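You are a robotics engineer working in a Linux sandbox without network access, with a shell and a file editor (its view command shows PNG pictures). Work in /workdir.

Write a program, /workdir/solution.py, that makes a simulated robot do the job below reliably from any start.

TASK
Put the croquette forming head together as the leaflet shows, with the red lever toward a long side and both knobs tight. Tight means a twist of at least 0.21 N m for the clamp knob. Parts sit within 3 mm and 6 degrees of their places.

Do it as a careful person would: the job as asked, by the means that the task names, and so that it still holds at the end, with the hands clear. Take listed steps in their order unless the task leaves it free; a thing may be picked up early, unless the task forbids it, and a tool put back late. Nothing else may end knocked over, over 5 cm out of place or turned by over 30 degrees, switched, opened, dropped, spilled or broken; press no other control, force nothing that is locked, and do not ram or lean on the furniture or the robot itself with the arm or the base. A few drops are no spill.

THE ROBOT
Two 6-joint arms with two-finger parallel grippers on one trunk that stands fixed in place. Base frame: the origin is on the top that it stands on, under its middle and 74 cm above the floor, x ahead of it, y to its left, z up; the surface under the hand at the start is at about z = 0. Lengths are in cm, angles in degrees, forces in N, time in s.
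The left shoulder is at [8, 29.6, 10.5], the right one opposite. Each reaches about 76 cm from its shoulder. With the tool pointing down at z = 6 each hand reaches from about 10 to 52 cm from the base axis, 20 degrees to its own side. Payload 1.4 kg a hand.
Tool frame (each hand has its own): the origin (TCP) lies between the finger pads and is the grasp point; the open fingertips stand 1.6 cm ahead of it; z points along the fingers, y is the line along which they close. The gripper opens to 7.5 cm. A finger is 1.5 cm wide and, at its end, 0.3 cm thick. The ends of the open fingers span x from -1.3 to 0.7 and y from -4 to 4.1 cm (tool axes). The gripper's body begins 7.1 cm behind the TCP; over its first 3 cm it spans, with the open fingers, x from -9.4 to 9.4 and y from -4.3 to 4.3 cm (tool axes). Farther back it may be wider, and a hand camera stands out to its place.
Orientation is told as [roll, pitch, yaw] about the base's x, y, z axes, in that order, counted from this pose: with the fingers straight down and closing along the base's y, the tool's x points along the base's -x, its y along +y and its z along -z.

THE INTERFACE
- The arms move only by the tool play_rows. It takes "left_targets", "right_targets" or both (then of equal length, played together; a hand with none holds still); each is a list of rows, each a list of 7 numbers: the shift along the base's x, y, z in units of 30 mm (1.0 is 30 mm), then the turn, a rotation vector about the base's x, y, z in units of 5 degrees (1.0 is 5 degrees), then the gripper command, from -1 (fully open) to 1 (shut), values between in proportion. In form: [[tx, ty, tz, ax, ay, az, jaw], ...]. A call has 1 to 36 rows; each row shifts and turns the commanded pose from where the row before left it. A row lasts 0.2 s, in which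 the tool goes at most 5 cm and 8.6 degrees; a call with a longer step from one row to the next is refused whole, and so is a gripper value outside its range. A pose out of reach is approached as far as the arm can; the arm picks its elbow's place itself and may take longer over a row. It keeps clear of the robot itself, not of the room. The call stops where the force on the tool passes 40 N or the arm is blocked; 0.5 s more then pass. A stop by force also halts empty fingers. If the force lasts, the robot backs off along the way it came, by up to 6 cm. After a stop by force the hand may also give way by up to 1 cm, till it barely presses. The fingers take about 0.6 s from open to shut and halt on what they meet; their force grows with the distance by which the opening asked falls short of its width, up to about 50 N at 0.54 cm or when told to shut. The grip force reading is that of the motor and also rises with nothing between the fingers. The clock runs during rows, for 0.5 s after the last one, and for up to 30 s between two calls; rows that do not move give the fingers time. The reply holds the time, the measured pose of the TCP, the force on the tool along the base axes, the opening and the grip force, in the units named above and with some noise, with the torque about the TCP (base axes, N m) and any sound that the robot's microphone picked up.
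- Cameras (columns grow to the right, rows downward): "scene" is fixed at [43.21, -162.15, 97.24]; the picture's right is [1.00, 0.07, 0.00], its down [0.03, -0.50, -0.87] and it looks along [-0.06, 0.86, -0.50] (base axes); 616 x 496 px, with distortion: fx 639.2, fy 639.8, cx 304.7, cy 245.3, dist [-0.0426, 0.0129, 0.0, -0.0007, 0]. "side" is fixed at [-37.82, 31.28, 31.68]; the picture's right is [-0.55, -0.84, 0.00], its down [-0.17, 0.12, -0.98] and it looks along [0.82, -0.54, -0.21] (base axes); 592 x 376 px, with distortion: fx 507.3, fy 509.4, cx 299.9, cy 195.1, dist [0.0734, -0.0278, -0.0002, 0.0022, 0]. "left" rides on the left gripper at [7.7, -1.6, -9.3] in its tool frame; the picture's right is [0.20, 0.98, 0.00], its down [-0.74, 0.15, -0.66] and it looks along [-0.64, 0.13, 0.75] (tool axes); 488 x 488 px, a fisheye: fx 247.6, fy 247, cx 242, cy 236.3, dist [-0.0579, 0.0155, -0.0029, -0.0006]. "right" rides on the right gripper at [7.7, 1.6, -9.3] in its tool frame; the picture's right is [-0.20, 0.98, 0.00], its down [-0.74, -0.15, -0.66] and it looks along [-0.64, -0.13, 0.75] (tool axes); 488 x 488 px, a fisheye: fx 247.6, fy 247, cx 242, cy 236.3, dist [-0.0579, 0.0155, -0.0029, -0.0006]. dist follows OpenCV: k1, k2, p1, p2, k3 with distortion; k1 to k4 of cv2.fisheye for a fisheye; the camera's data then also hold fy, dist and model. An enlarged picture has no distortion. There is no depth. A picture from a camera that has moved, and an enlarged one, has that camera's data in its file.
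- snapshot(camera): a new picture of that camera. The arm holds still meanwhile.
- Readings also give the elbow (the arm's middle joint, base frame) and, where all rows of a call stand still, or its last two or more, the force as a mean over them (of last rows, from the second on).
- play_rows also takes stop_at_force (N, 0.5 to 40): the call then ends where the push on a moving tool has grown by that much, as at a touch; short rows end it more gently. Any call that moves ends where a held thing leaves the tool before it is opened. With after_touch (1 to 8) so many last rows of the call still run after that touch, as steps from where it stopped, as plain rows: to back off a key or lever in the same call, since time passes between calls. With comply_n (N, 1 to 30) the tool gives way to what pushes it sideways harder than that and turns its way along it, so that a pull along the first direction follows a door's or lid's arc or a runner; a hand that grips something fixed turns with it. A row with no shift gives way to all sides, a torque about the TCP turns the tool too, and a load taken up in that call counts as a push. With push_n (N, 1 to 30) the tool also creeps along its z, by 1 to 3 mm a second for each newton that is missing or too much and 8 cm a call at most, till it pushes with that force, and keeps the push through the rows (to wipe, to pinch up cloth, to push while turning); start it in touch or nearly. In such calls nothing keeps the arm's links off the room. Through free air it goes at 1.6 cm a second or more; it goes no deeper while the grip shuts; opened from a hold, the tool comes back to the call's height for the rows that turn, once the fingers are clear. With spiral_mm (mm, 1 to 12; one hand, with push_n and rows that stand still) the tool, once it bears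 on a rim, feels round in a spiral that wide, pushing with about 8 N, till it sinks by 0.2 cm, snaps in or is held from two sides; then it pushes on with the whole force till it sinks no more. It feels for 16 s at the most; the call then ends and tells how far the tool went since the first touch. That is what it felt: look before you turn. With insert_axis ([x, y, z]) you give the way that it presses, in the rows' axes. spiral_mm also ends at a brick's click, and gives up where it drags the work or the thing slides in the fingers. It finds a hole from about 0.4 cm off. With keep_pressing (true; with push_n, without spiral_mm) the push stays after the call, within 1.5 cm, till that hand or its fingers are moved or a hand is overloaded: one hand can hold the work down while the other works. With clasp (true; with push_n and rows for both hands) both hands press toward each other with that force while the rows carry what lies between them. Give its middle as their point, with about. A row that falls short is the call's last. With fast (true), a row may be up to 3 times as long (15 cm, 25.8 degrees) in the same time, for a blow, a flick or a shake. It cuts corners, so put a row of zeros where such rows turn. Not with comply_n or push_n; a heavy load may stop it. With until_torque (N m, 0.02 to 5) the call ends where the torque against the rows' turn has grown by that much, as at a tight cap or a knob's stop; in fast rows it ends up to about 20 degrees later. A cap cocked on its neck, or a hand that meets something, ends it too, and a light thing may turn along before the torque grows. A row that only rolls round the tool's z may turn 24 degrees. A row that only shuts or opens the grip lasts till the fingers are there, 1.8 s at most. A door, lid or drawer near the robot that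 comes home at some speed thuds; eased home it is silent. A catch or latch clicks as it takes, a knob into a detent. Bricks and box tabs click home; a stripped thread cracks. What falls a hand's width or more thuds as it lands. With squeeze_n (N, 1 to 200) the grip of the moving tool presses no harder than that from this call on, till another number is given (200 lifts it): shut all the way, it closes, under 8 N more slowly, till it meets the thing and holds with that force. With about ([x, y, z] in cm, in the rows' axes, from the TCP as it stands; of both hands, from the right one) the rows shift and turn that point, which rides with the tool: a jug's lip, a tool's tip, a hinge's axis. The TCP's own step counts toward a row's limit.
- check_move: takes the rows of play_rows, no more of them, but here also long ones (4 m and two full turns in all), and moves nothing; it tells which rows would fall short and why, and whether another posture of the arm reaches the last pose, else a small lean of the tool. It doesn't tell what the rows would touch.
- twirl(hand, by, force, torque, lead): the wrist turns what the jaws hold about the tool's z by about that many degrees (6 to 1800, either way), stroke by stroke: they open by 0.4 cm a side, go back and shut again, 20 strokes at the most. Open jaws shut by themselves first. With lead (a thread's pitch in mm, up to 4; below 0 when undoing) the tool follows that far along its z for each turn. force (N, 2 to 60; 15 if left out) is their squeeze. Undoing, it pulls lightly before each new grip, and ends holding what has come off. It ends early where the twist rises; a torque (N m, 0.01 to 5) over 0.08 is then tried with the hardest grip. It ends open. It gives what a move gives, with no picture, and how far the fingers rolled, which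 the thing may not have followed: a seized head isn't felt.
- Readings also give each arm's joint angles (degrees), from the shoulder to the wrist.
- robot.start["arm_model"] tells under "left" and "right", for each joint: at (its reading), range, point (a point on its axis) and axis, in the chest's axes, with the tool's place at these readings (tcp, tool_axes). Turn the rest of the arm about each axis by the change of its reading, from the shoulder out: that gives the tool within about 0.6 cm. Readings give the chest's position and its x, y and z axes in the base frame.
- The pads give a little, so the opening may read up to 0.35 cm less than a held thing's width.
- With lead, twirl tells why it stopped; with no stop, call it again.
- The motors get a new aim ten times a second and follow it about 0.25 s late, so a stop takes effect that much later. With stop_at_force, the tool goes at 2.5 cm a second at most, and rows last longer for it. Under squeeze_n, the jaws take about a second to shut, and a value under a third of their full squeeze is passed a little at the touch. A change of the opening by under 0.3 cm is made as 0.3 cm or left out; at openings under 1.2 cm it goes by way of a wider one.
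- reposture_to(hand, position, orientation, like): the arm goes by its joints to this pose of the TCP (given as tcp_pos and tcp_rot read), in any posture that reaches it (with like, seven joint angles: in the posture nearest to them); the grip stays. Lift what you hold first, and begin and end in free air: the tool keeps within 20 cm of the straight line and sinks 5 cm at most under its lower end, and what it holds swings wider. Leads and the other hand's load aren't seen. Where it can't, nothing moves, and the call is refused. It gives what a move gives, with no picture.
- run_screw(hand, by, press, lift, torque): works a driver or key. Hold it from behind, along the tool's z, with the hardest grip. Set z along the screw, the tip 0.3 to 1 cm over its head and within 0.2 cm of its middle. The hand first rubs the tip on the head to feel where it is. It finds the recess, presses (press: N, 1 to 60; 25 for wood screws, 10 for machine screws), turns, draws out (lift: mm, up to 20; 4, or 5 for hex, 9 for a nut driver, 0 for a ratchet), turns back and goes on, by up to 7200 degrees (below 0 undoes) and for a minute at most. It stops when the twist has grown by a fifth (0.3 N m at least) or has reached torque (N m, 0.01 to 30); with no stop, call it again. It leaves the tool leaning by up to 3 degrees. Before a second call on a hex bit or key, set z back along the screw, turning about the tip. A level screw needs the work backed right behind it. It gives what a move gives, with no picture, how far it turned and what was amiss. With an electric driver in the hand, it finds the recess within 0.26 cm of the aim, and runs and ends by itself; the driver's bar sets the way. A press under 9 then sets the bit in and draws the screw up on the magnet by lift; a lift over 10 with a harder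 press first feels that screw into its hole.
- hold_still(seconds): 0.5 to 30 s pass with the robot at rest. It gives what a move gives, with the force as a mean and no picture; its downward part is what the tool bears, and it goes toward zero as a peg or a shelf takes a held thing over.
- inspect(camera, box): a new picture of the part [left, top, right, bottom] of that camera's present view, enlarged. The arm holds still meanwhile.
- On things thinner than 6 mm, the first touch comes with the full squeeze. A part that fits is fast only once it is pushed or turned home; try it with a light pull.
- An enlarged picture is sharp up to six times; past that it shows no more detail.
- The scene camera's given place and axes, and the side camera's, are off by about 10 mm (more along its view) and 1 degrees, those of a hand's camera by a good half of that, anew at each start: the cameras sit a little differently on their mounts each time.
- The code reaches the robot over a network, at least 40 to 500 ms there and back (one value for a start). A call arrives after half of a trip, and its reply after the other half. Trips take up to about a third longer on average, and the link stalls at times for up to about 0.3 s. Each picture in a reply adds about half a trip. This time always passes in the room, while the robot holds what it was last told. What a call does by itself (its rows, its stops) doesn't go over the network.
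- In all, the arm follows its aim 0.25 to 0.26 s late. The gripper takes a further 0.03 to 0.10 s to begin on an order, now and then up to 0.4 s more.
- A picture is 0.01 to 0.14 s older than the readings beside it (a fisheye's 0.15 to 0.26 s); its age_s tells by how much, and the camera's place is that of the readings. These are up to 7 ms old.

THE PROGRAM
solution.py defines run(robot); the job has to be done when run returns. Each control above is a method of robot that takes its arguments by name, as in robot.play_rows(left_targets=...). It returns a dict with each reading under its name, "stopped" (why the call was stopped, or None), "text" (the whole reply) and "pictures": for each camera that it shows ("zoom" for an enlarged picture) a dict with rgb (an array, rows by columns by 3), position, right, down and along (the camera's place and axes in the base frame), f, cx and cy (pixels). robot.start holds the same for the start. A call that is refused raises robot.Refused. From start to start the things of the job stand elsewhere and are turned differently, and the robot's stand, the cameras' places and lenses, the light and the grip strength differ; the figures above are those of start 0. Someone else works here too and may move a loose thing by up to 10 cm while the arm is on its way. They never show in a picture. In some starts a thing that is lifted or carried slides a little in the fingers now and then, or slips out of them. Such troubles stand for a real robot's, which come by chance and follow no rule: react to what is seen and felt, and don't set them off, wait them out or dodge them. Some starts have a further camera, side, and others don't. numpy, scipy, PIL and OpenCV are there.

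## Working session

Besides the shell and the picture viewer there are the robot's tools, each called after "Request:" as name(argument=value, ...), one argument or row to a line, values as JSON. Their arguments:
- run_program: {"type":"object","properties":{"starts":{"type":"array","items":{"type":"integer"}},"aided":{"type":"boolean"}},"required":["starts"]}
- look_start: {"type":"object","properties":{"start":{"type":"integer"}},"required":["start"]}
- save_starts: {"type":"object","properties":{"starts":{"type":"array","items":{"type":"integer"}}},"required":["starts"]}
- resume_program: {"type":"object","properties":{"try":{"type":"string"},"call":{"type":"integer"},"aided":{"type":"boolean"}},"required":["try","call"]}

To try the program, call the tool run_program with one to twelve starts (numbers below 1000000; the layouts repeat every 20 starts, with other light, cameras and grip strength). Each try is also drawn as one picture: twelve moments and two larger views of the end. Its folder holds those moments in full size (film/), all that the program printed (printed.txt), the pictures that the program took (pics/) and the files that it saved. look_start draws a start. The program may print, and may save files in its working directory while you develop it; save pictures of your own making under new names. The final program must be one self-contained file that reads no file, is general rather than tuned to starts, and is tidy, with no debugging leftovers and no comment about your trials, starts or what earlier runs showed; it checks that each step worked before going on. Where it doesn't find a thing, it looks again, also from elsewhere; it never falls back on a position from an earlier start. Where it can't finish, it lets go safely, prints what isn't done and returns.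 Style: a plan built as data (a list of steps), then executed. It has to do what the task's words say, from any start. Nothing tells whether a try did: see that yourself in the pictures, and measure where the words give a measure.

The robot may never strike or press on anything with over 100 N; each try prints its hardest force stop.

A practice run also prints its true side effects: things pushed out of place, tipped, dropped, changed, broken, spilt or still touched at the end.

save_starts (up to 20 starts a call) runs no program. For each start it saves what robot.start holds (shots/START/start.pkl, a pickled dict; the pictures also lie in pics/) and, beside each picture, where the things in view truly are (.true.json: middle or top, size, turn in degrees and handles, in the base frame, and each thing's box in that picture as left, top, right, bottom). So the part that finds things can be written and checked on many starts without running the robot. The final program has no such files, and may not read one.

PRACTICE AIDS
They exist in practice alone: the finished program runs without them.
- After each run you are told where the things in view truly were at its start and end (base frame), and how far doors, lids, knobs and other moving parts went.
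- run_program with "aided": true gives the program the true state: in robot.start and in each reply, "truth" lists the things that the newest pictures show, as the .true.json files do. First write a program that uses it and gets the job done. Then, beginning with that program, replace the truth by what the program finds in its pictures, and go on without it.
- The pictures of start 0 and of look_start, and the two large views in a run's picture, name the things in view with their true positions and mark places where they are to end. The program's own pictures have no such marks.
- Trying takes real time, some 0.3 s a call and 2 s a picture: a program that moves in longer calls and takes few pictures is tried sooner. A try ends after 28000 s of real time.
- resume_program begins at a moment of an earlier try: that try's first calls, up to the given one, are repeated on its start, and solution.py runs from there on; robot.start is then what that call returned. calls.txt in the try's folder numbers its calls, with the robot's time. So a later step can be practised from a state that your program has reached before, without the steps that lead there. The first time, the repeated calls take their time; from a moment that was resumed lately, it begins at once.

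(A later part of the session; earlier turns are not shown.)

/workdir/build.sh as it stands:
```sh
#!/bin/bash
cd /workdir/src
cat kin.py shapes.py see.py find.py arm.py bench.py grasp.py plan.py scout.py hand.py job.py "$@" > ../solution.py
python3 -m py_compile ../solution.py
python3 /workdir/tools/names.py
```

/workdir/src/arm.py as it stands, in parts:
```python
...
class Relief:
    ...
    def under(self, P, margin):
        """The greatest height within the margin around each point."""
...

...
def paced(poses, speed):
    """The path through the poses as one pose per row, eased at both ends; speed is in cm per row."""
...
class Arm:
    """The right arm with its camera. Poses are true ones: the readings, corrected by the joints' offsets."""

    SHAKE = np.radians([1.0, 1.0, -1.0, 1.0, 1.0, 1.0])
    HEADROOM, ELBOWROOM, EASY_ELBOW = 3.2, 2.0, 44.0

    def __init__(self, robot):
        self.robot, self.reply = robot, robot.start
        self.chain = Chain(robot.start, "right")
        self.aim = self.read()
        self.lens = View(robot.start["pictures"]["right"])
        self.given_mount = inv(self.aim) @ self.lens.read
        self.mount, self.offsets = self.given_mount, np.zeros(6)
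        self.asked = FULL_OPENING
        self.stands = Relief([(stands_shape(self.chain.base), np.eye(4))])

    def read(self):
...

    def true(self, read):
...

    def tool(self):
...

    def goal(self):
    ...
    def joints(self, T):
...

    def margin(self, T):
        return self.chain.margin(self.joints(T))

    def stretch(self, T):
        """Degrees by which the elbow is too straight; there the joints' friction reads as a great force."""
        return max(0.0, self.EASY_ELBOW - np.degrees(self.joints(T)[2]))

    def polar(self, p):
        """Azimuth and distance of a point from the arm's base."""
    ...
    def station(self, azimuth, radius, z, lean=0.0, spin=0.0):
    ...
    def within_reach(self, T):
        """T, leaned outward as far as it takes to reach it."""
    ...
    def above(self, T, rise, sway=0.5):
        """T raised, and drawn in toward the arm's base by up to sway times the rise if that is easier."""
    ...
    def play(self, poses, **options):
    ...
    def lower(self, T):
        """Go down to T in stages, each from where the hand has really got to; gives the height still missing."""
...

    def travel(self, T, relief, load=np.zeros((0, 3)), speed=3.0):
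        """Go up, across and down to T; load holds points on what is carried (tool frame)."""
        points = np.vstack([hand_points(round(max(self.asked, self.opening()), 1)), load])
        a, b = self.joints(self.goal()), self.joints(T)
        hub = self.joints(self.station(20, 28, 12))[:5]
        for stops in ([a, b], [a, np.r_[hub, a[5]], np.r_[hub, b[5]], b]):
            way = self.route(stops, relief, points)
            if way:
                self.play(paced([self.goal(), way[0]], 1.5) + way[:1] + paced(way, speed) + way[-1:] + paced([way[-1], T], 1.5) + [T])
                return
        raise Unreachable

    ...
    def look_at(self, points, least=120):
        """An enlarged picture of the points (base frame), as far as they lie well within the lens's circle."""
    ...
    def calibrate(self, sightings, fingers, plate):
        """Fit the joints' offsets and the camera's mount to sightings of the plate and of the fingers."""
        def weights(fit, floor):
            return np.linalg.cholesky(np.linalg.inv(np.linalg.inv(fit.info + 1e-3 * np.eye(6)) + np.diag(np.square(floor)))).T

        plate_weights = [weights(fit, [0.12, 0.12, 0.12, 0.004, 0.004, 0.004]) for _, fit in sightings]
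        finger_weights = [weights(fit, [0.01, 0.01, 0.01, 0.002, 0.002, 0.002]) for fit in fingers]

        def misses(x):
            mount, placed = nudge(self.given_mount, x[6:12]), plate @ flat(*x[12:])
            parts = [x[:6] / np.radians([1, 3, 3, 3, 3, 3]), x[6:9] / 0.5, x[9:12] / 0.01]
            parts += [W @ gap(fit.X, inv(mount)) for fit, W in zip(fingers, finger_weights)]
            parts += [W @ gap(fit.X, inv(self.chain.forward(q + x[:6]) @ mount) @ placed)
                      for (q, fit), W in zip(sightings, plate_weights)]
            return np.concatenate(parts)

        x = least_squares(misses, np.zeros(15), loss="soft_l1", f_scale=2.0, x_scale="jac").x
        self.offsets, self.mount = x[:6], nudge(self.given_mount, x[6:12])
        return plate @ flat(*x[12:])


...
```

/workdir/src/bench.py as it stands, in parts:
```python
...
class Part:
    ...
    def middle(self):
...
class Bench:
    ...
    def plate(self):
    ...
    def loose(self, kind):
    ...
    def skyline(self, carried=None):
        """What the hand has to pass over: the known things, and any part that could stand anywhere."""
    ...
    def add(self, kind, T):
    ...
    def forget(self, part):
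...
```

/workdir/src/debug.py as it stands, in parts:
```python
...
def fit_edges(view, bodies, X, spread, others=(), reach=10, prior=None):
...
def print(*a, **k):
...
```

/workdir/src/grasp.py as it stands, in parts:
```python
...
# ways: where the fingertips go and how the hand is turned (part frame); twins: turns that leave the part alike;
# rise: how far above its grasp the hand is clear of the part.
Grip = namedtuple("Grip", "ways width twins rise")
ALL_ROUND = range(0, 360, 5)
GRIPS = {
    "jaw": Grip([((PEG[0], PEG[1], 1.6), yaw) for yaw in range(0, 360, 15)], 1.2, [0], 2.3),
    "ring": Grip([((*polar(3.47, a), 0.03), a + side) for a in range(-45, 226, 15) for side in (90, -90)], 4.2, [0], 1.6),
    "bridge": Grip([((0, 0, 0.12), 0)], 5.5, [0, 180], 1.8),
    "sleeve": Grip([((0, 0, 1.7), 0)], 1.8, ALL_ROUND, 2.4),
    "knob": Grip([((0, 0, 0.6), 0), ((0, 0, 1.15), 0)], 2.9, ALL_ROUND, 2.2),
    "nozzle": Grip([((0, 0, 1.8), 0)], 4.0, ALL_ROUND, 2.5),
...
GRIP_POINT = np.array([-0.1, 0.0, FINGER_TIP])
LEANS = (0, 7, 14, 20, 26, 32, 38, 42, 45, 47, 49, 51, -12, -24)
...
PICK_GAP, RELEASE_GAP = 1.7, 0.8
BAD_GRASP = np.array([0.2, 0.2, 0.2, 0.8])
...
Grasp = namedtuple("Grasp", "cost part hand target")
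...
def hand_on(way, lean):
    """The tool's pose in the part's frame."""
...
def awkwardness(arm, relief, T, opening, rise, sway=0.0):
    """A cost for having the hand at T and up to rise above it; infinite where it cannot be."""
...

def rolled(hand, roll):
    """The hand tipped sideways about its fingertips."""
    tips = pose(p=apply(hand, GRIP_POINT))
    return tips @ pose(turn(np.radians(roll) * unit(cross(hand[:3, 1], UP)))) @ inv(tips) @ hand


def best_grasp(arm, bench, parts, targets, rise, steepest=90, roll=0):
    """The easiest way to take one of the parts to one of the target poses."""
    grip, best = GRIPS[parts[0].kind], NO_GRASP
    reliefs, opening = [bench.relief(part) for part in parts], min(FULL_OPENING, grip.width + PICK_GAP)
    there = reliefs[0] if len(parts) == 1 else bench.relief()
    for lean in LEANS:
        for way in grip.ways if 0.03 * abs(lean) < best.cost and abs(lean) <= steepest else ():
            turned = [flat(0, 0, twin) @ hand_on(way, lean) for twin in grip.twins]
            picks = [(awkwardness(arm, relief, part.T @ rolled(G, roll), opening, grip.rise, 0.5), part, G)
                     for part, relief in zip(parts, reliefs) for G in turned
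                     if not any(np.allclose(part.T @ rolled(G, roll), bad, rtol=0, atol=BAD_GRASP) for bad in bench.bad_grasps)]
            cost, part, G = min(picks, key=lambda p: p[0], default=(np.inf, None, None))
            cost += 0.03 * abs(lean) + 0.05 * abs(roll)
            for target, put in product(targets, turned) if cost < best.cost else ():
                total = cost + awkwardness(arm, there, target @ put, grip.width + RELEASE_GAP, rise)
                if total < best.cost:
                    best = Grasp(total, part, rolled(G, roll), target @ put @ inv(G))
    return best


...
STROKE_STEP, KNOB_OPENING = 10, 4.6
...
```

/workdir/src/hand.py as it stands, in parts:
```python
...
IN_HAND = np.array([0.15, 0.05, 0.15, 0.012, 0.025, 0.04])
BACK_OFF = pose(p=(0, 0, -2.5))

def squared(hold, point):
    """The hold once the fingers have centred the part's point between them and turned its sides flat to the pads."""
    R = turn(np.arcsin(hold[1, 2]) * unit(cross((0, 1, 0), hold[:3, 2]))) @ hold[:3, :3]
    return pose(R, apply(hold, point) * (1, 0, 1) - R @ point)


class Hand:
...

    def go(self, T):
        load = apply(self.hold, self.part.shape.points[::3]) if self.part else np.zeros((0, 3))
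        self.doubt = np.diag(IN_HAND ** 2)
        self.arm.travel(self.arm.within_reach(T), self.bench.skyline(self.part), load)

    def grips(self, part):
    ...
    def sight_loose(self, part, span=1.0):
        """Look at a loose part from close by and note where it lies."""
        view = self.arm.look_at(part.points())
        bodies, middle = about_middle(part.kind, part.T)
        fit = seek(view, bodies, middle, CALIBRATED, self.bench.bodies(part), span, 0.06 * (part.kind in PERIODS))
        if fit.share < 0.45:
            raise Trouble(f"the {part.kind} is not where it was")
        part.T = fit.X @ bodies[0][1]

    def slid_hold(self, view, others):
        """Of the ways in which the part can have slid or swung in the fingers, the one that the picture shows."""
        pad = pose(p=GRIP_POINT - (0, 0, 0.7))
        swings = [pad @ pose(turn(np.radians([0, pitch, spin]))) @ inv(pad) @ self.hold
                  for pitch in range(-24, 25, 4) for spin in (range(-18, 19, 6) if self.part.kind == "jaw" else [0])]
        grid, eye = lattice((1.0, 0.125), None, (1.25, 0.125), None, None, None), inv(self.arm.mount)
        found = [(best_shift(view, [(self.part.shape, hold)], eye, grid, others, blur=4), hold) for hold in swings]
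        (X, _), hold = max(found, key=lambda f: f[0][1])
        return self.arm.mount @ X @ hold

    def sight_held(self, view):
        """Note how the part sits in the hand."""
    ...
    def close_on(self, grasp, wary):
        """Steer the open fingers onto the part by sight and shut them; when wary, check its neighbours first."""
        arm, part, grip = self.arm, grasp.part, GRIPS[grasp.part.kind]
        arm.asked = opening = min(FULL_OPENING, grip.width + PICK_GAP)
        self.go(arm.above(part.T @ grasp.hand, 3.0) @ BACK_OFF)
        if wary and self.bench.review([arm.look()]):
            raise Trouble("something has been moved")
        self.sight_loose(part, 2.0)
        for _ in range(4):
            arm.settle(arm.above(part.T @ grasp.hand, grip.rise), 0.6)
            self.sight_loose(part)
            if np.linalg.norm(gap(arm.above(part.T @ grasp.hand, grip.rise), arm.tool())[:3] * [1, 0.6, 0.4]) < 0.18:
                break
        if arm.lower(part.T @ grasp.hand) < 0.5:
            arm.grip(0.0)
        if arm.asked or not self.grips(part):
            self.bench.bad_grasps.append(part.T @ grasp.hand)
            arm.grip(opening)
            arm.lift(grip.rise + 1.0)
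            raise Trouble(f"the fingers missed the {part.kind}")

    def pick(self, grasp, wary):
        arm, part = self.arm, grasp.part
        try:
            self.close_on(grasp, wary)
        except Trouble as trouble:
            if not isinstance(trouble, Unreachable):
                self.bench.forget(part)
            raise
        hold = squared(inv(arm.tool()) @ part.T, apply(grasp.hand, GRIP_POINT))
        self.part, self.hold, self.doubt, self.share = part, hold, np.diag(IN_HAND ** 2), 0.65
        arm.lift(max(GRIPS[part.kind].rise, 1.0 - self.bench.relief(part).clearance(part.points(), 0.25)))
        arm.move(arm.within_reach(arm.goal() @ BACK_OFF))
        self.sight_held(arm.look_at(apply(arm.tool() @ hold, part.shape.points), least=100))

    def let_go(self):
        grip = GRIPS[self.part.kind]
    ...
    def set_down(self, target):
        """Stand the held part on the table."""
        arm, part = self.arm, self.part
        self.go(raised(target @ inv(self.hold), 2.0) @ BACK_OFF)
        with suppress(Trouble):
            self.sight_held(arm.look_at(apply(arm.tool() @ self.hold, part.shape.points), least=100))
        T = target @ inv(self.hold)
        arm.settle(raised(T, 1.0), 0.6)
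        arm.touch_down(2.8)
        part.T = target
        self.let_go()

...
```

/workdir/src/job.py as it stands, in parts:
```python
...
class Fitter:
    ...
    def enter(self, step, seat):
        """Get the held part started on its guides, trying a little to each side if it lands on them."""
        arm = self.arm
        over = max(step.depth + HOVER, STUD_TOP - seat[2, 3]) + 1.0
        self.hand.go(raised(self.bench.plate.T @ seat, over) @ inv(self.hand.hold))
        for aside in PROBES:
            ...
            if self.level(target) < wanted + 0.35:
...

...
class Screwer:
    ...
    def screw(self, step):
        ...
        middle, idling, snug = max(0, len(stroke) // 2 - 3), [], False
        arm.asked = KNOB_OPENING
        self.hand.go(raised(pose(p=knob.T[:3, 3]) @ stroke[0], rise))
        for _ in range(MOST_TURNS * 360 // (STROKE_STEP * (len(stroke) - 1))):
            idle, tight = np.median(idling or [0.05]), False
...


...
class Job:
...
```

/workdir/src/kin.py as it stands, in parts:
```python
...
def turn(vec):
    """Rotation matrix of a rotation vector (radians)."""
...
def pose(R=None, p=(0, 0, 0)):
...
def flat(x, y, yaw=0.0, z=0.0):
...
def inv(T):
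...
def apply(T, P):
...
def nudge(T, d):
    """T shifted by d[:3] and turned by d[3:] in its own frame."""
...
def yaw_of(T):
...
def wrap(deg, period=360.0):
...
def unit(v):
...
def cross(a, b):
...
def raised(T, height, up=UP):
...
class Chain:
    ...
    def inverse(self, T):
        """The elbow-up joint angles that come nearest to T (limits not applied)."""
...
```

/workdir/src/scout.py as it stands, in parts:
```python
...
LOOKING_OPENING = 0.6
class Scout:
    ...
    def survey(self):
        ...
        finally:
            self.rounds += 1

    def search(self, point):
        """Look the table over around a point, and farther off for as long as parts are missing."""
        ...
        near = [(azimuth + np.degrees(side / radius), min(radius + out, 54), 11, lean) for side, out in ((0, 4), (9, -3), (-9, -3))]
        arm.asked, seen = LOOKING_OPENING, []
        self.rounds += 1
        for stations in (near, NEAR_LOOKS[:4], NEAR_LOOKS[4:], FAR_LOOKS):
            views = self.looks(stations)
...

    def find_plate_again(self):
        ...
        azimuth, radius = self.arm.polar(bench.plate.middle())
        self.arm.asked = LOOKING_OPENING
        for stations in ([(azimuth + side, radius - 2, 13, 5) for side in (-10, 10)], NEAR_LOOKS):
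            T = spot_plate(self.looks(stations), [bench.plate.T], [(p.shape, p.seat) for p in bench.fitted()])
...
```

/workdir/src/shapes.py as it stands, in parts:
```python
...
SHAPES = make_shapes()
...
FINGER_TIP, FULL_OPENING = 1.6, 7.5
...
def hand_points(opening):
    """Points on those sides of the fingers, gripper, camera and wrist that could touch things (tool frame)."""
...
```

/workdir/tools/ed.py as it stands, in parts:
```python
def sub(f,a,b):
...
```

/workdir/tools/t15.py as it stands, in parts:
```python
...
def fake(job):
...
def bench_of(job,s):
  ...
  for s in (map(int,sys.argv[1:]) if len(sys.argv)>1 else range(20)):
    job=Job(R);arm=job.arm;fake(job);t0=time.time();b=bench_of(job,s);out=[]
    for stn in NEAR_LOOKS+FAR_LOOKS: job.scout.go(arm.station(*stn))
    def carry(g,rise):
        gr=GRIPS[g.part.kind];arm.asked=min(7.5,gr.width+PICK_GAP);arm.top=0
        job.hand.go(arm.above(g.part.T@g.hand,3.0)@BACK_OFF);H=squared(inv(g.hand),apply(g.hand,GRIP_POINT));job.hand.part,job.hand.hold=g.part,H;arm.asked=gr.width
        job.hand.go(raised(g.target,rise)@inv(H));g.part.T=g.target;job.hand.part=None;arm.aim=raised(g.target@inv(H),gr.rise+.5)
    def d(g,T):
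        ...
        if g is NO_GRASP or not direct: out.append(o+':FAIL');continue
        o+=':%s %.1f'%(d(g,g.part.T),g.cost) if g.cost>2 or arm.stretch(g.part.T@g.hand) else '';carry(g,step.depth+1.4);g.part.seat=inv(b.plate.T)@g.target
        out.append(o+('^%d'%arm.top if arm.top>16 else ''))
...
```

```bash
cd /workdir; cp -r src /tmp/src_bak6; cat > /tmp/e1.py <<'E'
exec(open('/workdir/tools/ed.py').read())
# physical posture
sub('arm.py','''    """The right arm with its camera. Poses are true ones: the readings, corrected by the joints' offsets."""
''','''    """The right arm with its camera.

    Poses are the readings as corrected by the joints' offsets. They fit the pictures, but all lie beside the base
    frame by the same small shift, which matters only for how far the arm reaches.
    """
''')
sub('arm.py','''        self.mount, self.offsets = self.given_mount, np.zeros(6)
''','''        self.mount, self.offsets, self.shift = self.given_mount, np.zeros(6), np.zeros(3)
''')
sub('arm.py','''    def margin(self, T):
        return self.chain.margin(self.joints(T))

    def stretch(self, T):
        """Degrees by which the elbow is too straight; there the joints' friction reads as a great force."""
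        return max(0.0, self.EASY_ELBOW - np.degrees(self.joints(T)[2]))
''','''    def postures(self, T):
        """The joints' angles at T, as they read and as they are."""
        return np.array([self.joints(T), self.chain.inverse(pose(p=self.shift) @ T)])

    def margin(self, T):
        return self.chain.margin(self.postures(T))

    def stretch(self, T):
        """Degrees by which the elbow is too straight; there the joints' friction reads as a great force."""
        return max(0.0, self.EASY_ELBOW - np.degrees(self.postures(T)[:, 2].min()))
''')
sub('arm.py','''        x = least_squares(misses, np.zeros(15), loss="soft_l1", f_scale=2.0, x_scale="jac").x
        self.offsets, self.mount = x[:6], nudge(self.given_mount, x[6:12])
''','''        x = np.zeros(15)
        for loss in ("soft_l1", "cauchy"):
            x = least_squares(misses, x, loss=loss, f_scale=2.0, x_scale="jac").x
        self.offsets, self.mount = x[:6], nudge(self.given_mount, x[6:12])
        over_plate = self.station(*self.polar(plate[:3, 3]), 5)
        self.shift = (over_plate - self.true(over_plate))[:3, 3] * (1, 1, 0)
''')
# opening only once clear
sub('arm.py','''    def travel(self, T, relief, load=np.zeros((0, 3)), speed=3.0):
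        """Go up, across and down to T; load holds points on what is carried (tool frame)."""
        points = np.vstack([hand_points(round(max(self.asked, self.opening()), 1)), load])
''','''    def travel(self, T, relief, opening, load=np.zeros((0, 3))):
        """Go up, set the fingers, go across and down to T; load holds points on what is carried (tool frame)."""
        points = np.vstack([hand_points(round(max(opening, self.opening()), 1)), load])
''')
sub('arm.py','''                self.play(paced([self.goal(), way[0]], 1.5) + way[:1] + paced(way, speed) + way[-1:] + paced([way[-1], T], 1.5) + [T])
                return
''','''                path = paced([self.goal(), way[0]], 1.5) + way[:1]
                if opening != self.asked:
                    self.play(path)
                    path, self.asked = [], opening
                self.play(path + paced(way, 3.0) + way[-1:] + paced([way[-1], T], 1.5) + [T])
                return
''')
sub('scout.py','''    def go(self, T):
        self.arm.travel(self.arm.within_reach(T), self.bench.skyline())
''','''    def go(self, T, opening=LOOKING_OPENING):
        self.arm.travel(self.arm.within_reach(T), self.bench.skyline(), opening)
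''')
sub('scout.py','''            arm.asked = opening
            self.go(arm.station(*station))
''','''            self.go(arm.station(*station), opening)
''')
sub('scout.py','''        arm.asked, seen = LOOKING_OPENING, []
        self.rounds += 1
''','''        self.rounds += 1
        seen = []
''')
sub('scout.py','''        self.arm.asked = LOOKING_OPENING
''','')
sub('hand.py','''    def go(self, T):
        load = apply(self.hold, self.part.shape.points[::3]) if self.part else np.zeros((0, 3))
        self.doubt = np.diag(IN_HAND ** 2)
        self.arm.travel(self.arm.within_reach(T), self.bench.skyline(self.part), load)
''','''    def reach(self, T, opening):
        self.arm.travel(self.arm.within_reach(T), self.bench.skyline(), opening)

    def carry(self, T):
        self.doubt = np.diag(IN_HAND ** 2)
        self.arm.travel(self.arm.within_reach(T), self.bench.skyline(self.part), 0.0, apply(self.hold, self.part.shape.points[::3]))
''')
sub('hand.py','''        arm.asked = opening = min(FULL_OPENING, grip.width + PICK_GAP)
        self.go(arm.above(part.T @ grasp.hand, 3.0) @ BACK_OFF)
''','''        opening = min(FULL_OPENING, grip.width + PICK_GAP)
        self.reach(arm.above(part.T @ grasp.hand, 3.0) @ BACK_OFF, opening)
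''')
sub('hand.py','self.go(raised(target @ inv(self.hold), 2.0) @ BACK_OFF)','self.carry(raised(target @ inv(self.hold), 2.0) @ BACK_OFF)')
sub('job.py','self.hand.go(raised(self.bench.plate.T @ seat, over)','self.hand.carry(raised(self.bench.plate.T @ seat, over)')
sub('job.py','''        arm.asked = KNOB_OPENING
        self.hand.go(raised(pose(p=knob.T[:3, 3]) @ stroke[0], rise))
''','''        self.hand.reach(raised(pose(p=knob.T[:3, 3]) @ stroke[0], rise), KNOB_OPENING)
''')
# hidden parts
sub('hand.py','''        """Look at a loose part from close by and note where it lies."""
        view''','''        """Look at a loose part from close by and note where it lies, unless it is hidden from there."""
        if screened(self.arm, self.bench.relief(part), self.arm.tool(), part) > 0.6:
            return
        view''')
sub('hand.py','''def squared(hold, point):
    """The hold once the fingers have centred the part's point between them and turned its sides flat to the pads."""
    R = turn(np.arcsin(hold[1, 2]) * unit(cross((0, 1, 0), hold[:3, 2]))) @ hold[:3, :3]
    return pose(R, apply(hold, point) * (1, 0, 1) - R @ point)
''','''def likely_holds(hold, point):
    """The hold once the fingers have centred the part's point: with its sides pressed flat to the pads, or not."""
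    squaring = np.arcsin(hold[1, 2]) * unit(cross((0, 1, 0), hold[:3, 2]))
    return [pose(R, apply(hold, point) * (1, 0, 1) - R @ point) for R in (turn(squaring) @ hold[:3, :3], hold[:3, :3])]
''')
sub('hand.py','''        hold = squared(inv(arm.tool()) @ part.T, apply(grasp.hand, GRIP_POINT))
        self.part, self.hold, self.doubt, self.share = part, hold, np.diag(IN_HAND ** 2), 0.65
''','''        holds = likely_holds(inv(arm.tool()) @ part.T, apply(grasp.hand, GRIP_POINT))
        self.part, self.hold, self.doubt, self.share = part, holds[0], np.diag(IN_HAND ** 2), 0.65
''')
sub('hand.py','''        self.sight_held(arm.look_at(apply(arm.tool() @ hold, part.shape.points), least=100))

    def let_go''','''        view = self.look_at_held()
        self.hold = max(holds, key=lambda hold: fit_edges(view, [(part.shape, hold)], inv(arm.mount), IN_HAND, reach=12).share)
        self.sight_held(view)

    def let_go''')
sub('hand.py','''            self.sight_held(arm.look_at(apply(arm.tool() @ self.hold, part.shape.points), least=100))
''','''            self.sight_held(self.look_at_held())
''')
sub('hand.py','''    def slid_hold(self''','''    def look_at_held(self):
        return self.arm.look_at(apply(self.arm.tool() @ self.hold, self.part.shape.points), least=100)

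    def slid_hold(self''')
# planner
sub('grasp.py','''# rise: how far above its grasp the hand is clear of the part.
Grip = namedtuple("Grip", "ways width twins rise")''','''# rise: how far above its grasp the hand is clear of the part; safe_lean: beyond it the fingers tend to ride off the part.
Grip = namedtuple("Grip", "ways width twins rise safe_lean", defaults=[90])''')
sub('grasp.py','4.2, [0], 1.6),','4.2, [0], 1.6, 20),')
sub('grasp.py','Grip([((0, 0, 0.6), 0), ((0, 0, 1.15), 0)], 2.9','Grip([((0, 0, z), 0) for z in (0.6, 0.85, 1.15)], 2.9')
sub('grasp.py','''def rolled(hand, roll):''','''def screened(arm, relief, T, part):
    """The share of the part that other things hide from the camera when the hand is at T."""
    points = part.shape.points
    P = np.linspace(apply(part.T, points[::len(points) // 16]), apply(T, arm.mount[:3, 3]), 25)[1:].reshape(-1, 3)
    return (P[:, 2] < relief.under(P, 0.0)).reshape(24, -1).any(0).mean()


def crowding(bench, part, T):
    """A cost for how near the part, if put at T, would come to those that still lie about."""
    here = apply(T, part.shape.points[::10])[:, None, :2]
    gaps = [np.linalg.norm(here - p.points()[::10, :2], axis=2).min() for p in bench.parts if p.seat is None and p is not part]
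    return sum(0.4 * max(0.0, 5.0 - room) for room in gaps)


def pick_cost(arm, bench, relief, part, hand):
    grip, T = GRIPS[part.kind], part.T @ hand
    if any(np.allclose(T, bad, rtol=0, atol=BAD_GRASP) for bad in bench.bad_grasps):
        return np.inf
    cost = awkwardness(arm, relief, T, grip.opening, grip.rise, 0.5)
    return cost + 4 * screened(arm, relief, raised(T, grip.rise), part) ** 2 if cost < np.inf else cost


def rolled(hand, roll):''')
sub('grasp.py','''    reliefs, opening = [bench.relief(part) for part in parts], min(FULL_OPENING, grip.width + PICK_GAP)
    there = reliefs[0] if len(parts) == 1 else bench.relief()
    for lean in LEANS:
        for way in grip.ways if 0.03 * abs(lean) < best.cost and abs(lean) <= steepest else ():
            turned = [flat(0, 0, twin) @ hand_on(way, lean) for twin in grip.twins]
            picks = [(awkwardness(arm, relief, part.T @ rolled(G, roll), opening, grip.rise, 0.5), part, G)
                     for part, relief in zip(parts, reliefs) for G in turned
                     if not any(np.allclose(part.T @ rolled(G, roll), bad, rtol=0, atol=BAD_GRASP) for bad in bench.bad_grasps)]
            cost, part, G = min(picks, key=lambda p: p[0], default=(np.inf, None, None))
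            cost += 0.03 * abs(lean) + 0.05 * abs(roll)
            for target, put in product(targets, turned) if cost < best.cost else ():
                total = cost + awkwardness(arm, there, target @ put, grip.width + RELEASE_GAP, rise)
                if total < best.cost:
                    best = Grasp(total, part, rolled(G, roll), target @ put @ inv(G))
    return best
''','''    reliefs = [bench.relief(part) for part in parts]
    there = reliefs[0] if len(parts) == 1 else bench.relief()
    crowded = np.array([crowding(bench, parts[0], T) for T in targets])
    for lean, way in product(LEANS, grip.ways):
        slant = 0.03 * abs(lean) + 5 * (abs(lean) > grip.safe_lean) + abs(roll) * (0.05 + 0.1 * (way[0][2] - grip.ways[0][0][2]))
        if slant >= best.cost or abs(lean) > steepest:
            continue
        turned = [flat(0, 0, twin) @ hand_on(way, lean) for twin in grip.twins]
        cost, part, G = min(((slant + pick_cost(arm, bench, relief, part, rolled(G, roll)), part, G)
                             for part, relief in zip(parts, reliefs) for G in turned), key=lambda pick: pick[0])
        for (target, extra), put in product(zip(targets, crowded - crowded.min(initial=np.inf)), turned):
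            if cost + extra < best.cost:
                total = cost + extra + awkwardness(arm, there, target @ put, grip.width + RELEASE_GAP, rise)
                if total < best.cost:
                    best = Grasp(total, part, rolled(G, roll), target @ put @ inv(G))
    return best
''')
sub('grasp.py','''Grip = namedtuple("Grip", "ways width twins rise safe_lean", defaults=[90])''','''class Grip(namedtuple("Grip", "ways width twins rise safe_lean", defaults=[90])):
    @property
    def opening(self):
        return min(FULL_OPENING, self.width + PICK_GAP)

''')
sub('hand.py','''        opening = min(FULL_OPENING, grip.width + PICK_GAP)
        self.reach(arm.above(part.T @ grasp.hand, 3.0) @ BACK_OFF, opening)
''','''        self.reach(arm.above(part.T @ grasp.hand, 3.0) @ BACK_OFF, grip.opening)
''')
sub('hand.py','arm.grip(opening)','arm.grip(grip.opening)')
E
python3 /tmp/e1.py; python3 - <<'E'
s=open('/workdir/tools/t15.py').read()
s=s.replace("gr=GRIPS[g.part.kind];arm.asked=min(7.5,gr.width+PICK_GAP);arm.top=0","gr=GRIPS[g.part.kind];arm.top=0")
s=s.replace("job.hand.go(arm.above(g.part.T@g.hand,3.0)@BACK_OFF);H=squared(inv(g.hand),apply(g.hand,GRIP_POINT));job.hand.part,job.hand.hold=g.part,H;arm.asked=gr.width","job.hand.reach(arm.above(g.part.T@g.hand,3.0)@BACK_OFF,gr.opening);H=likely_holds(inv(g.hand),apply(g.hand,GRIP_POINT))[1];job.hand.part,job.hand.hold=g.part,H;arm.asked=0.0;arm.opening=lambda:gr.width")
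s=s.replace("job.hand.go(raised(g.target,rise)@inv(H));","job.hand.carry(raised(g.target,rise)@inv(H));arm.opening=lambda:arm.asked;arm.asked=gr.width+.8;")
s=s.replace("b=bench_of(job,s);out=[]","""b=bench_of(job,s);out=[]
    fs=[f for k in (s,s+20,s+40) for f in glob.glob(f'/workdir/runs/0[2-9]*_start{k}/state1.pkl')]
    if fs:
        arm.offsets=pickle.load(open(fs[-1],'rb'))['offsets'];o=arm.station(*arm.polar(b.plate.T[:3,3]),5);arm.shift=(o-arm.true(o))[:3,3]*(1,1,0);out.append(str(arm.shift[:2].round(1)))
        for p in b.parts:p.T=pose(p=-arm.shift)@p.T
        b.fixtures[1]=(b.fixtures[1][0],pose(p=-arm.shift)@b.fixtures[1][1])""")
s=s.replace("if g.cost>2 or arm.stretch(g.part.T@g.hand) else ''","if g.cost>2 or arm.stretch(g.part.T@g.hand) or step.kind=='ring' else ''")
open('/workdir/tools/t15.py','w').write(s)
E
./build.sh debug.py cfg.py; nproc; (for s in $(seq 0 19); do echo $s; done | OMP_NUM_THREADS=1 xargs -P 4 -n 1 python3 tools/t15.py) 2>&1 | sort -n
```

```text
NO ATTRIBUTE self width 1209
2
             ~~~~~~~~~~~~^^^^^^^^^^^^^^^^^^^^^^^^^^^^^^^^^^^^^^^^^^^^
             ~~~~~~~~~~~~^^^^^^^^^^^^^^^^^^^^^^^^^^^^^^^^^^^^^^^^^^^^
             ~~~~~~~~~~~~^^^^^^^^^^^^^^^^^^^^^^^^^^^^^^^^^^^^^^^^^^^^
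             ~~~~~~~~~~~~^^^^^^^^^^^^^^^^^^^^^^^^^^^^^^^^^^^^^^^^^^^^
             ~~~~~~~~~~~~^^^^^^^^^^^^^^^^^^^^^^^^^^^^^^^^^^^^^^^^^^^^
             ~~~~~~~~~~~~^^^^^^^^^^^^^^^^^^^^^^^^^^^^^^^^^^^^^^^^^^^^
             ~~~~~~~~~~~~^^^^^^^^^^^^^^^^^^^^^^^^^^^^^^^^^^^^^^^^^^^^
             ~~~~~~~~~~~~^^^^^^^^^^^^^^^^^^^^^^^^^^^^^^^^^^^^^^^^^^^^
             ~~~~~~~~~~~~^^^^^^^^^^^^^^^^^^^^^^^^^^^^^^^^^^^^^^^^^^^^
             ~~~~~~~~~~~~^^^^^^^^^^^^^^^^^^^^^^^^^^^^^^^^^^^^^^^^^^^^
             ~~~~~~~~~~~~^^^^^^^^^^^^^^^^^^^^^^^^^^^^^^^^^^^^^^^^^^^^
             ~~~~~~~~~~~~^^^^^^^^^^^^^^^^^^^^^^^^^^^^^^^^^^^^^^^^^^^^
             ~~~~~~~~~~~~^^^^^^^^^^^^^^^^^^^^^^^^^^^^^^^^^^^^^^^^^^^^
             ~~~~~~~~~~~~^^^^^^^^^^^^^^^^^^^^^^^^^^^^^^^^^^^^^^^^^^^^
             ~~~~~~~~~~~~^^^^^^^^^^^^^^^^^^^^^^^^^^^^^^^^^^^^^^^^^^^^
             ~~~~~~~~~~~~^^^^^^^^^^^^^^^^^^^^^^^^^^^^^^^^^^^^^^^^^^^^
             ~~~~~~~~~~~~^^^^^^^^^^^^^^^^^^^^^^^^^^^^^^^^^^^^^^^^^^^^
             ~~~~~~~~~~~~^^^^^^^^^^^^^^^^^^^^^^^^^^^^^^^^^^^^^^^^^^^^
             ~~~~~~~~~~~~^^^^^^^^^^^^^^^^^^^^^^^^^^^^^^^^^^^^^^^^^^^^
             ~~~~~~~~~~~~^^^^^^^^^^^^^^^^^^^^^^^^^^^^^^^^^^^^^^^^^^^^
    g,direct=choose_grasp(arm,b,b.loose(step.kind),tg,step.depth+1.2)
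    g,direct=choose_grasp(arm,b,b.loose(step.kind),tg,step.depth+1.2)
    g,direct=choose_grasp(arm,b,b.loose(step.kind),tg,step.depth+1.2)
    g,direct=choose_grasp(arm,b,b.loose(step.kind),tg,step.depth+1.2)
    g,direct=choose_grasp(arm,b,b.loose(step.kind),tg,step.depth+1.2)
    g,direct=choose_grasp(arm,b,b.loose(step.kind),tg,step.depth+1.2)
    g,direct=choose_grasp(arm,b,b.loose(step.kind),tg,step.depth+1.2)
    g,direct=choose_grasp(arm,b,b.loose(step.kind),tg,step.depth+1.2)
    g,direct=choose_grasp(arm,b,b.loose(step.kind),tg,step.depth+1.2)
    g,direct=choose_grasp(arm,b,b.loose(step.kind),tg,step.depth+1.2)
    g,direct=choose_grasp(arm,b,b.loose(step.kind),tg,step.depth+1.2)
    g,direct=choose_grasp(arm,b,b.loose(step.kind),tg,step.depth+1.2)
    g,direct=choose_grasp(arm,b,b.loose(step.kind),tg,step.depth+1.2)
    g,direct=choose_grasp(arm,b,b.loose(step.kind),tg,step.depth+1.2)
    g,direct=choose_grasp(arm,b,b.loose(step.kind),tg,step.depth+1.2)
    g,direct=choose_grasp(arm,b,b.loose(step.kind),tg,step.depth+1.2)
    g,direct=choose_grasp(arm,b,b.loose(step.kind),tg,step.depth+1.2)
    g,direct=choose_grasp(arm,b,b.loose(step.kind),tg,step.depth+1.2)
    g,direct=choose_grasp(arm,b,b.loose(step.kind),tg,step.depth+1.2)
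    g,direct=choose_grasp(arm,b,b.loose(step.kind),tg,step.depth+1.2)
    return umr_minimum(a, axis, None, out, keepdims, initial, where)
    return umr_minimum(a, axis, None, out, keepdims, initial, where)
    return umr_minimum(a, axis, None, out, keepdims, initial, where)
    return umr_minimum(a, axis, None, out, keepdims, initial, where)
    return umr_minimum(a, axis, None, out, keepdims, initial, where)
    return umr_minimum(a, axis, None, out, keepdims, initial, where)
    return umr_minimum(a, axis, None, out, keepdims, initial, where)
    return umr_minimum(a, axis, None, out, keepdims, initial, where)
    return umr_minimum(a, axis, None, out, keepdims, initial, where)
    return umr_minimum(a, axis, None, out, keepdims, initial, where)
    return umr_minimum(a, axis, None, out, keepdims, initial, where)
    return umr_minimum(a, axis, None, out, keepdims, initial, where)
    return umr_minimum(a, axis, None, out, keepdims, initial, where)
    return umr_minimum(a, axis, None, out, keepdims, initial, where)
    return umr_minimum(a, axis, None, out, keepdims, initial, where)
    return umr_minimum(a, axis, None, out, keepdims, initial, where)
    return umr_minimum(a, axis, None, out, keepdims, initial, where)
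    return umr_minimum(a, axis, None, out, keepdims, initial, where)
    return umr_minimum(a, axis, None, out, keepdims, initial, where)
    return umr_minimum(a, axis, None, out, keepdims, initial, where)
  File "/workdir/tools/t15.py", line 46, in <module>
  File "/workdir/tools/t15.py", line 46, in <module>
  File "/workdir/tools/t15.py", line 46, in <module>
  File "/workdir/tools/t15.py", line 46, in <module>
  File "/workdir/tools/t15.py", line 46, in <module>
  File "/workdir/tools/t15.py", line 46, in <module>
  File "/workdir/tools/t15.py", line 46, in <module>
  File "/workdir/tools/t15.py", line 46, in <module>
  File "/workdir/tools/t15.py", line 46, in <module>
  File "/workdir/tools/t15.py", line 46, in <module>
  File "/workdir/tools/t15.py", line 46, in <module>
  File "/workdir/tools/t15.py", line 46, in <module>
  File "/workdir/tools/t15.py", line 46, in <module>
  File "/workdir/tools/t15.py", line 46, in <module>
  File "/workdir/tools/t15.py", line 46, in <module>
  File "/workdir/tools/t15.py", line 46, in <module>
  File "/workdir/tools/t15.py", line 46, in <module>
  File "/workdir/tools/t15.py", line 46, in <module>
  File "/workdir/tools/t15.py", line 46, in <module>
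  File "/workdir/tools/t15.py", line 46, in <module>
  File "<string>", line 115, in choose_grasp
  File "<string>", line 115, in choose_grasp
  File "<string>", line 115, in choose_grasp
  File "<string>", line 115, in choose_grasp
  File "<string>", line 115, in choose_grasp
  File "<string>", line 115, in choose_grasp
  File "<string>", line 115, in choose_grasp
  File "<string>", line 115, in choose_grasp
  File "<string>", line 115, in choose_grasp
  File "<string>", line 115, in choose_grasp
  File "<string>", line 115, in choose_grasp
  File "<string>", line 115, in choose_grasp
  File "<string>", line 115, in choose_grasp
  File "<string>", line 115, in choose_grasp
  File "<string>", line 115, in choose_grasp
  File "<string>", line 115, in choose_grasp
  File "<string>", line 115, in choose_grasp
  File "<string>", line 115, in choose_grasp
  File "<string>", line 115, in choose_grasp
  File "<string>", line 115, in choose_grasp
  File "<string>", line 96, in best_grasp
  File "<string>", line 96, in best_grasp
  File "<string>", line 96, in best_grasp
  File "<string>", line 96, in best_grasp
  File "<string>", line 96, in best_grasp
  File "<string>", line 96, in best_grasp
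  File "<string>", line 96, in best_grasp
  File "<string>", line 96, in best_grasp
  File "<string>", line 96, in best_grasp
  File "<string>", line 96, in best_grasp
  File "<string>", line 96, in best_grasp
  File "<string>", line 96, in best_grasp
  File "<string>", line 96, in best_grasp
  File "<string>", line 96, in best_grasp
  File "<string>", line 96, in best_grasp
  File "<string>", line 96, in best_grasp
  File "<string>", line 96, in best_grasp
  File "<string>", line 96, in best_grasp
  File "<string>", line 96, in best_grasp
  File "<string>", line 96, in best_grasp
OverflowError: cannot convert float infinity to integer
OverflowError: cannot convert float infinity to integer
OverflowError: cannot convert float infinity to integer
OverflowError: cannot convert float infinity to integer
OverflowError: cannot convert float infinity to integer
OverflowError: cannot convert float infinity to integer
OverflowError: cannot convert float infinity to integer
OverflowError: cannot convert float infinity to integer
OverflowError: cannot convert float infinity to integer
OverflowError: cannot convert float infinity to integer
OverflowError: cannot convert float infinity to integer
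OverflowError: cannot convert float infinity to integer
OverflowError: cannot convert float infinity to integer
OverflowError: cannot convert float infinity to integer
OverflowError: cannot convert float infinity to integer
OverflowError: cannot convert float infinity to integer
OverflowError: cannot convert float infinity to integer
OverflowError: cannot convert float infinity to integer
OverflowError: cannot convert float infinity to integer
OverflowError: cannot convert float infinity to integer
Traceback (most recent call last):
Traceback (most recent call last):
Traceback (most recent call last):
Traceback (most recent call last):
Traceback (most recent call last):
Traceback (most recent call last):
Traceback (most recent call last):
Traceback (most recent call last):
Traceback (most recent call last):
Traceback (most recent call last):
Traceback (most recent call last):
Traceback (most recent call last):
Traceback (most recent call last):
Traceback (most recent call last):
Traceback (most recent call last):
Traceback (most recent call last):
Traceback (most recent call last):
Traceback (most recent call last):
Traceback (most recent call last):
Traceback (most recent call last):
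```

```bash
cd /workdir; cat > /tmp/e2.py <<'E'
exec(open('/workdir/tools/ed.py').read())
sub('grasp.py','''class Grip(namedtuple("Grip", "ways width twins rise safe_lean", defaults=[90])):
    @property
    def opening(self):
        return min(FULL_OPENING, self.width + PICK_GAP)

''','''Grip = namedtuple("Grip", "ways width twins rise safe_lean", defaults=[90])''')
sub('grasp.py','grip.opening, grip.rise','grip.width + PICK_GAP, grip.rise')
sub('hand.py','BACK_OFF, grip.opening)','BACK_OFF, grip.width + PICK_GAP)')
sub('hand.py','arm.grip(grip.opening)','arm.grip(grip.width + PICK_GAP)')
sub('grasp.py','for T in targets])','for T in targets], float)')
sub('grasp.py','abs(roll) * (0.05 + 0.1 * (way[0][2] - grip.ways[0][0][2]))','0.05 * abs(roll)')
E
python3 /tmp/e2.py; sed -i 's/gr.opening/gr.width+PICK_GAP/' tools/t15.py; ./build.sh debug.py cfg.py;  cat > /tmp/k8.py <<'E'
import sys;sys.argv=sys.argv[:1]
exec(open('/workdir/tools/t15.py').read().split("if __name__")[0])
d=pickle.load(open('runs/022_start28/state12.pkl','rb'))
job=Job(R);arm=job.arm;fake(job);b=job.bench;arm.offsets=d['offsets']
o=arm.station(*arm.polar(d['parts'][0][1][:3,3]),5);arm.shift=(o-arm.true(o))[:3,3]*(1,1,0);print(arm.shift)
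for kind,T,seat in d['parts']: b.add(kind,T).seat=seat
b.fixtures.append((SHAPES['leaflet'],d['leaflet']))
k=b.loose('knob')[0];rel=b.relief(k);az,_=arm.polar(k.middle())
for roll in (14,18,22,26):
  for z in (0.6,0.7,0.85,1.0,1.15):
    out=[]
    for lean in (42,45,47,49,51):
      for a in range(-45,1,5):
        G=rolled(flat(0,0,az+a-yaw_of(k.T))@hand_on(((0,0,z),0),lean),roll)
        c=pick_cost(arm,b,rel,k,G)
        if np.isfinite(c): out.append((round(float(c),1),lean,a,round(np.degrees(arm.joints(k.T@G)[2]))))
    print(roll,z,sorted(out)[:4])
E
python3 /tmp/k8.py 2>&1 | tail -22
```

```text
[ 0.389  0.664 -0.   ]
14 0.6 []
14 0.7 []
14 0.85 []
14 1.0 []
14 1.15 []
18 0.6 []
18 0.7 []
18 0.85 [(4.2, 49, -30, 33)]
18 1.0 [(5.1, 49, -25, 35)]
18 1.15 [(5.2, 49, -25, 34)]
22 0.6 []
22 0.7 []
22 0.85 []
22 1.0 [(2.2, 49, -30, 41), (2.6, 49, -35, 40), (3.3, 49, -40, 36), (4.1, 47, -30, 35)]
22 1.15 [(2.2, 49, -30, 41), (2.7, 49, -35, 39), (3.1, 49, -25, 41), (3.4, 49, -40, 36)]
26 0.6 []
26 0.7 []
26 0.85 []
26 1.0 []
26 1.15 [(1.1, 49, -40, 45), (1.1, 49, -30, 47), (1.3, 49, -35, 47), (1.9, 47, -40, 41)]
```

```bash
cd /workdir; cat > /tmp/e3.py <<'E'
exec(open('/workdir/tools/ed.py').read())
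sub('grasp.py','Grip([((0, 0, z), 0) for z in (0.6, 0.85, 1.15)], 2.9','Grip([((0, 0, 0.6), 0), ((0, 0, 1.15), 0)], 2.9')
sub('hand.py','''        if arm.lower(part.T @ grasp.hand) < 0.5:
''','''        tipped = PICK_GAP / 2 * abs(grasp.hand[2, 1])  # by this much the lower finger of a tipped hand rises as it shuts
        if arm.lower(raised(part.T @ grasp.hand, -tipped)) < 0.5 + tipped:
''')
E
python3 /tmp/e3.py; ./build.sh debug.py cfg.py; (for s in $(seq 0 19); do echo $s; done | OMP_NUM_THREADS=1 xargs -P 2 -n 1 python3 tools/t15.py) 2>&1 | sort -n | cut -c1-260 | tail -30
```

```text
0 39s 830 emin 41 [0.1 0.7] j j j j j j r:14/7/e64/r0 1.3 s s b k (180/0) k (160/14) n[45/45/e52/r0 1.5] t[45/-37/e48/r0 1.5]^16
1 23s 797 emin 40 [-0.7 -0.4] j j j j j j:24/-41/e146/r0 2.5 r:14/-5/e54/r0 0.7 s s b k (180/0) k (180/7) n[42/0/e55/r0 1.3] t^16
2 20s 809 emin 45 [1.  0.3] j j j j j j r:14/10/e50/r0 0.8 s s b k (180/0) k (180/0) n[45/1/e57/r0 1.4] t^16
3 16s 758 emin 43 [ 1.  -0.3] j j j j j j r:19/35/e58/r0 1.4 s s b k (120/19) k (180/0) n t^16
4 16s 778 emin 44 [ 1.7 -0.8] j j j j j j r:19/-19/e56/r0 1.0 s s b k (180/0) k (160/7) n t^17
5 14s 755 emin 40 [-0.1  0.3] j j j j j j r:7/13/e73/r0 0.6 s s b k (180/0) k (180/0) n t^16
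6 25s 805 emin 40 [-0.1 -0.3] j j j j:14/-27/e42/r0 0.9 j j:19/-60/e47/r0 2.3 r:19/0/e63/r0 1.1 s s b k (180/0) k[38/8/e54/r0 1.4] (180/7) n t^16
7 28s 729 emin 49 [1.4 0.8] j j j j j j[32/-7/e57/r0 1.0] r[32/-2/e58/r0 6.0]:14/41/e130/r0 1.4 s s b:11/37/e97/r0 2.7 k:TROUBLE(a pose is out of reach r37) (180/0) k:TROUBLE(a pose is out of reach r47) (150/32) n[50/-35/e57/r0 1.6]:TROUBLE(a pose is out of re
8 39s 801 emin 40 [0.2 0.6] j j j j j j:7/40/e148/r0 2.9 r:19/31/e45/r0 1.4 s s b k (180/7) k[52/33/e46/r21 3.6] (120/25) n t^16
9 21s 747 emin 40 [-0.8 -0.3] j j j j j j r:14/0/e63/r0 1.0 s s b k (180/0) k (160/14) n[38/-37/e43/r0 1.3] t:19/3/e41/r0 1.0^16
10 16s 734 emin 48 [1.4 1. ] j j j j j j r:19/-6/e51/r0 1.4 s s b k (180/0) k (180/0) n t^16
11 15s 748 emin 43 [0.4 0.4] j j j j j j r:14/5/e63/r0 0.7 s s b k (180/0) k (180/7) n t^16
12 23s 784 emin 40 j j j j j j r:7/16/e70/r0 1.2 s s b k (180/0) k (180/7) n[38/-3/e55/r0 1.1] t:11/29/e104/r0 2.2^16
13 16s 769 emin 40 j j j j j j r:19/-35/e42/r0 2.7 s s b k (180/0) k (180/0) n t^16
14 24s 785 emin 40 j j j j j j r:14/-11/e53/r0 1.3 s s b k (180/0) k (180/0) n[42/-33/e51/r0 1.4] t^16
15 18s 873 emin 40 j j j j j j[11/28/e144/r0 0.7] r:14/3/e46/r0 1.2 s s[42/-1/e51/r0 1.3] b k (180/0) k:7/-19/e53/r0 2.3 (180/7) n t^16
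16 22s 854 emin 40 j j j j j j:25/46/e48/r0 2.0 r:14/-11/e69/r0 0.7 s s[45/-10/e47/r0 1.4] b k (180/0) k (180/0) n[32/-4/e50/r0 1.0] t^16
17 18s 842 emin 45 [1.2 0.7] j j j j j j r[32/0/e55/r0 6.0]:7/87/e75/r0 1.7 s s b k (180/0) k (180/0) n t^16
18 22s 830 emin 40 j j j j j j r:19/6/e51/r0 2.1 s s b:24/-107/e150/r0 3.6 k (180/0) k (180/0) n:25/1/e40/r0 1.4 t[45/1/e49/r0 1.4]^16
19 20s 858 emin 40 j j j j j j[19/-7/e58/r0 0.6] r:14/-6/e67/r0 0.7 s s b k (180/0) k:14/0/e42/r0 0.6 (180/0) n[32/-2/e43/r0 1.0] t^16
```

```bash
cd /workdir; cat > /tmp/r7.py <<'E'
import sys;sys.argv=sys.argv[:1]
exec(open('/workdir/tools/t15.py').read().split("if __name__")[0])
for s in range(20):
    job=Job(R);arm=job.arm;fake(job);b=bench_of(job,s)
    for p in b.loose('jaw'): b.forget(p)
    k=b.loose('ring')[0];rel=b.relief(k);o=[]
    for lean in (14,20,23,26):
        c=sorted((round(float(pick_cost(arm,b,rel,k,hand_on(w,lean))),1),round(np.degrees(arm.joints(k.T@hand_on(w,lean))[2]))) for w in GRIPS['ring'].ways);o.append(c[0])
    print(s,np.round(arm.polar(k.middle())),'post',np.round(arm.polar(apply(k.T,(0,-8.6,0)))),o,'plate',np.round(arm.polar(b.plate.middle())),round(wrap(yaw_of(b.plate.T)-arm.polar(b.plate.middle())[0],180)))
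E
python3 /tmp/r7.py 2>&1 | tail -22
```

```text
0 [-10.  49.] post [-3. 55.] [(0.0, 54), (0.0, 67), (0.0, 73), (0.0, 78)] plate [14. 42.] -61
1 [-4. 49.] post [ 2. 56.] [(0.0, 52), (0.0, 66), (0.0, 72), (0.0, 77)] plate [15. 37.] -59
2 [ 4. 52.] post [ 9. 60.] [(0.0, 44), (0.0, 49), (0.0, 58), (0.0, 64)] plate [27. 36.] -83
3 [-1. 50.] post [-10.  46.] [(0.0, 44), (0.0, 64), (0.0, 70), (0.0, 76)] plate [21. 43.] 42
4 [-12.  55.] post [-5. 60.] [(3.7, 25), (0.0, 45), (0.2, 43), (0.0, 53)] plate [-0. 39.] -43
5 [ 6. 44.] post [13. 51.] [(0.0, 79), (0.0, 88), (0.0, 93), (0.0, 97)] plate [29. 34.] -77
6 [ 1. 51.] post [ 6. 43.] [(0.0, 48), (0.0, 59), (0.0, 66), (0.0, 72)] plate [27. 39.] -67
7 [-4. 59.] post [-3. 51.] [(inf, 14), (inf, 14), (inf, 14), (3.4, 26)] plate [18. 42.] -55
8 [-4. 55.] post [ 3. 61.] [(inf, 14), (0.3, 43), (0.0, 46), (0.0, 48)] plate [14. 46.] -56
9 [ 4. 47.] post [10. 54.] [(0.0, 63), (0.0, 75), (0.0, 80), (0.0, 85)] plate [26. 40.] -60
10 [ 9. 54.] post [15. 60.] [(1.6, 35), (0.1, 51), (0.0, 51), (0.0, 52)] plate [25. 37.] -68
11 [ 3. 49.] post [ 8. 56.] [(0.0, 54), (0.0, 69), (0.0, 75), (0.0, 81)] plate [27. 39.] -71
12 [-9. 45.] post [-3. 52.] [(0.0, 75), (0.0, 86), (0.0, 90), (0.0, 95)] plate [16. 37.] -61
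13 [12. 55.] post [ 5. 49.] [(inf, 14), (0.4, 42), (0.1, 51), (0.0, 49)] plate [25. 37.] -73
14 [ 6. 51.] post [12. 57.] [(0.0, 47), (0.0, 57), (0.0, 64), (0.0, 70)] plate [25. 38.] -73
15 [-8. 51.] post [-1. 57.] [(0.0, 47), (0.0, 58), (0.0, 65), (0.0, 71)] plate [ 8. 38.] -48
16 [ 2. 48.] post [ 8. 54.] [(0.0, 59), (0.0, 72), (0.0, 77), (0.0, 82)] plate [25. 38.] -81
17 [ 3. 59.] post [-3. 53.] [(inf, 14), (inf, 14), (inf, 14), (2.3, 32)] plate [11. 37.] -62
18 [-4. 53.] post [ 3. 47.] [(0.4, 43), (0.0, 45), (0.0, 46), (0.0, 54)] plate [13. 34.] -58
19 [ 3. 48.] post [ 9. 55.] [(0.0, 61), (0.0, 73), (0.0, 79), (0.0, 84)] plate [26. 37.] -75
```

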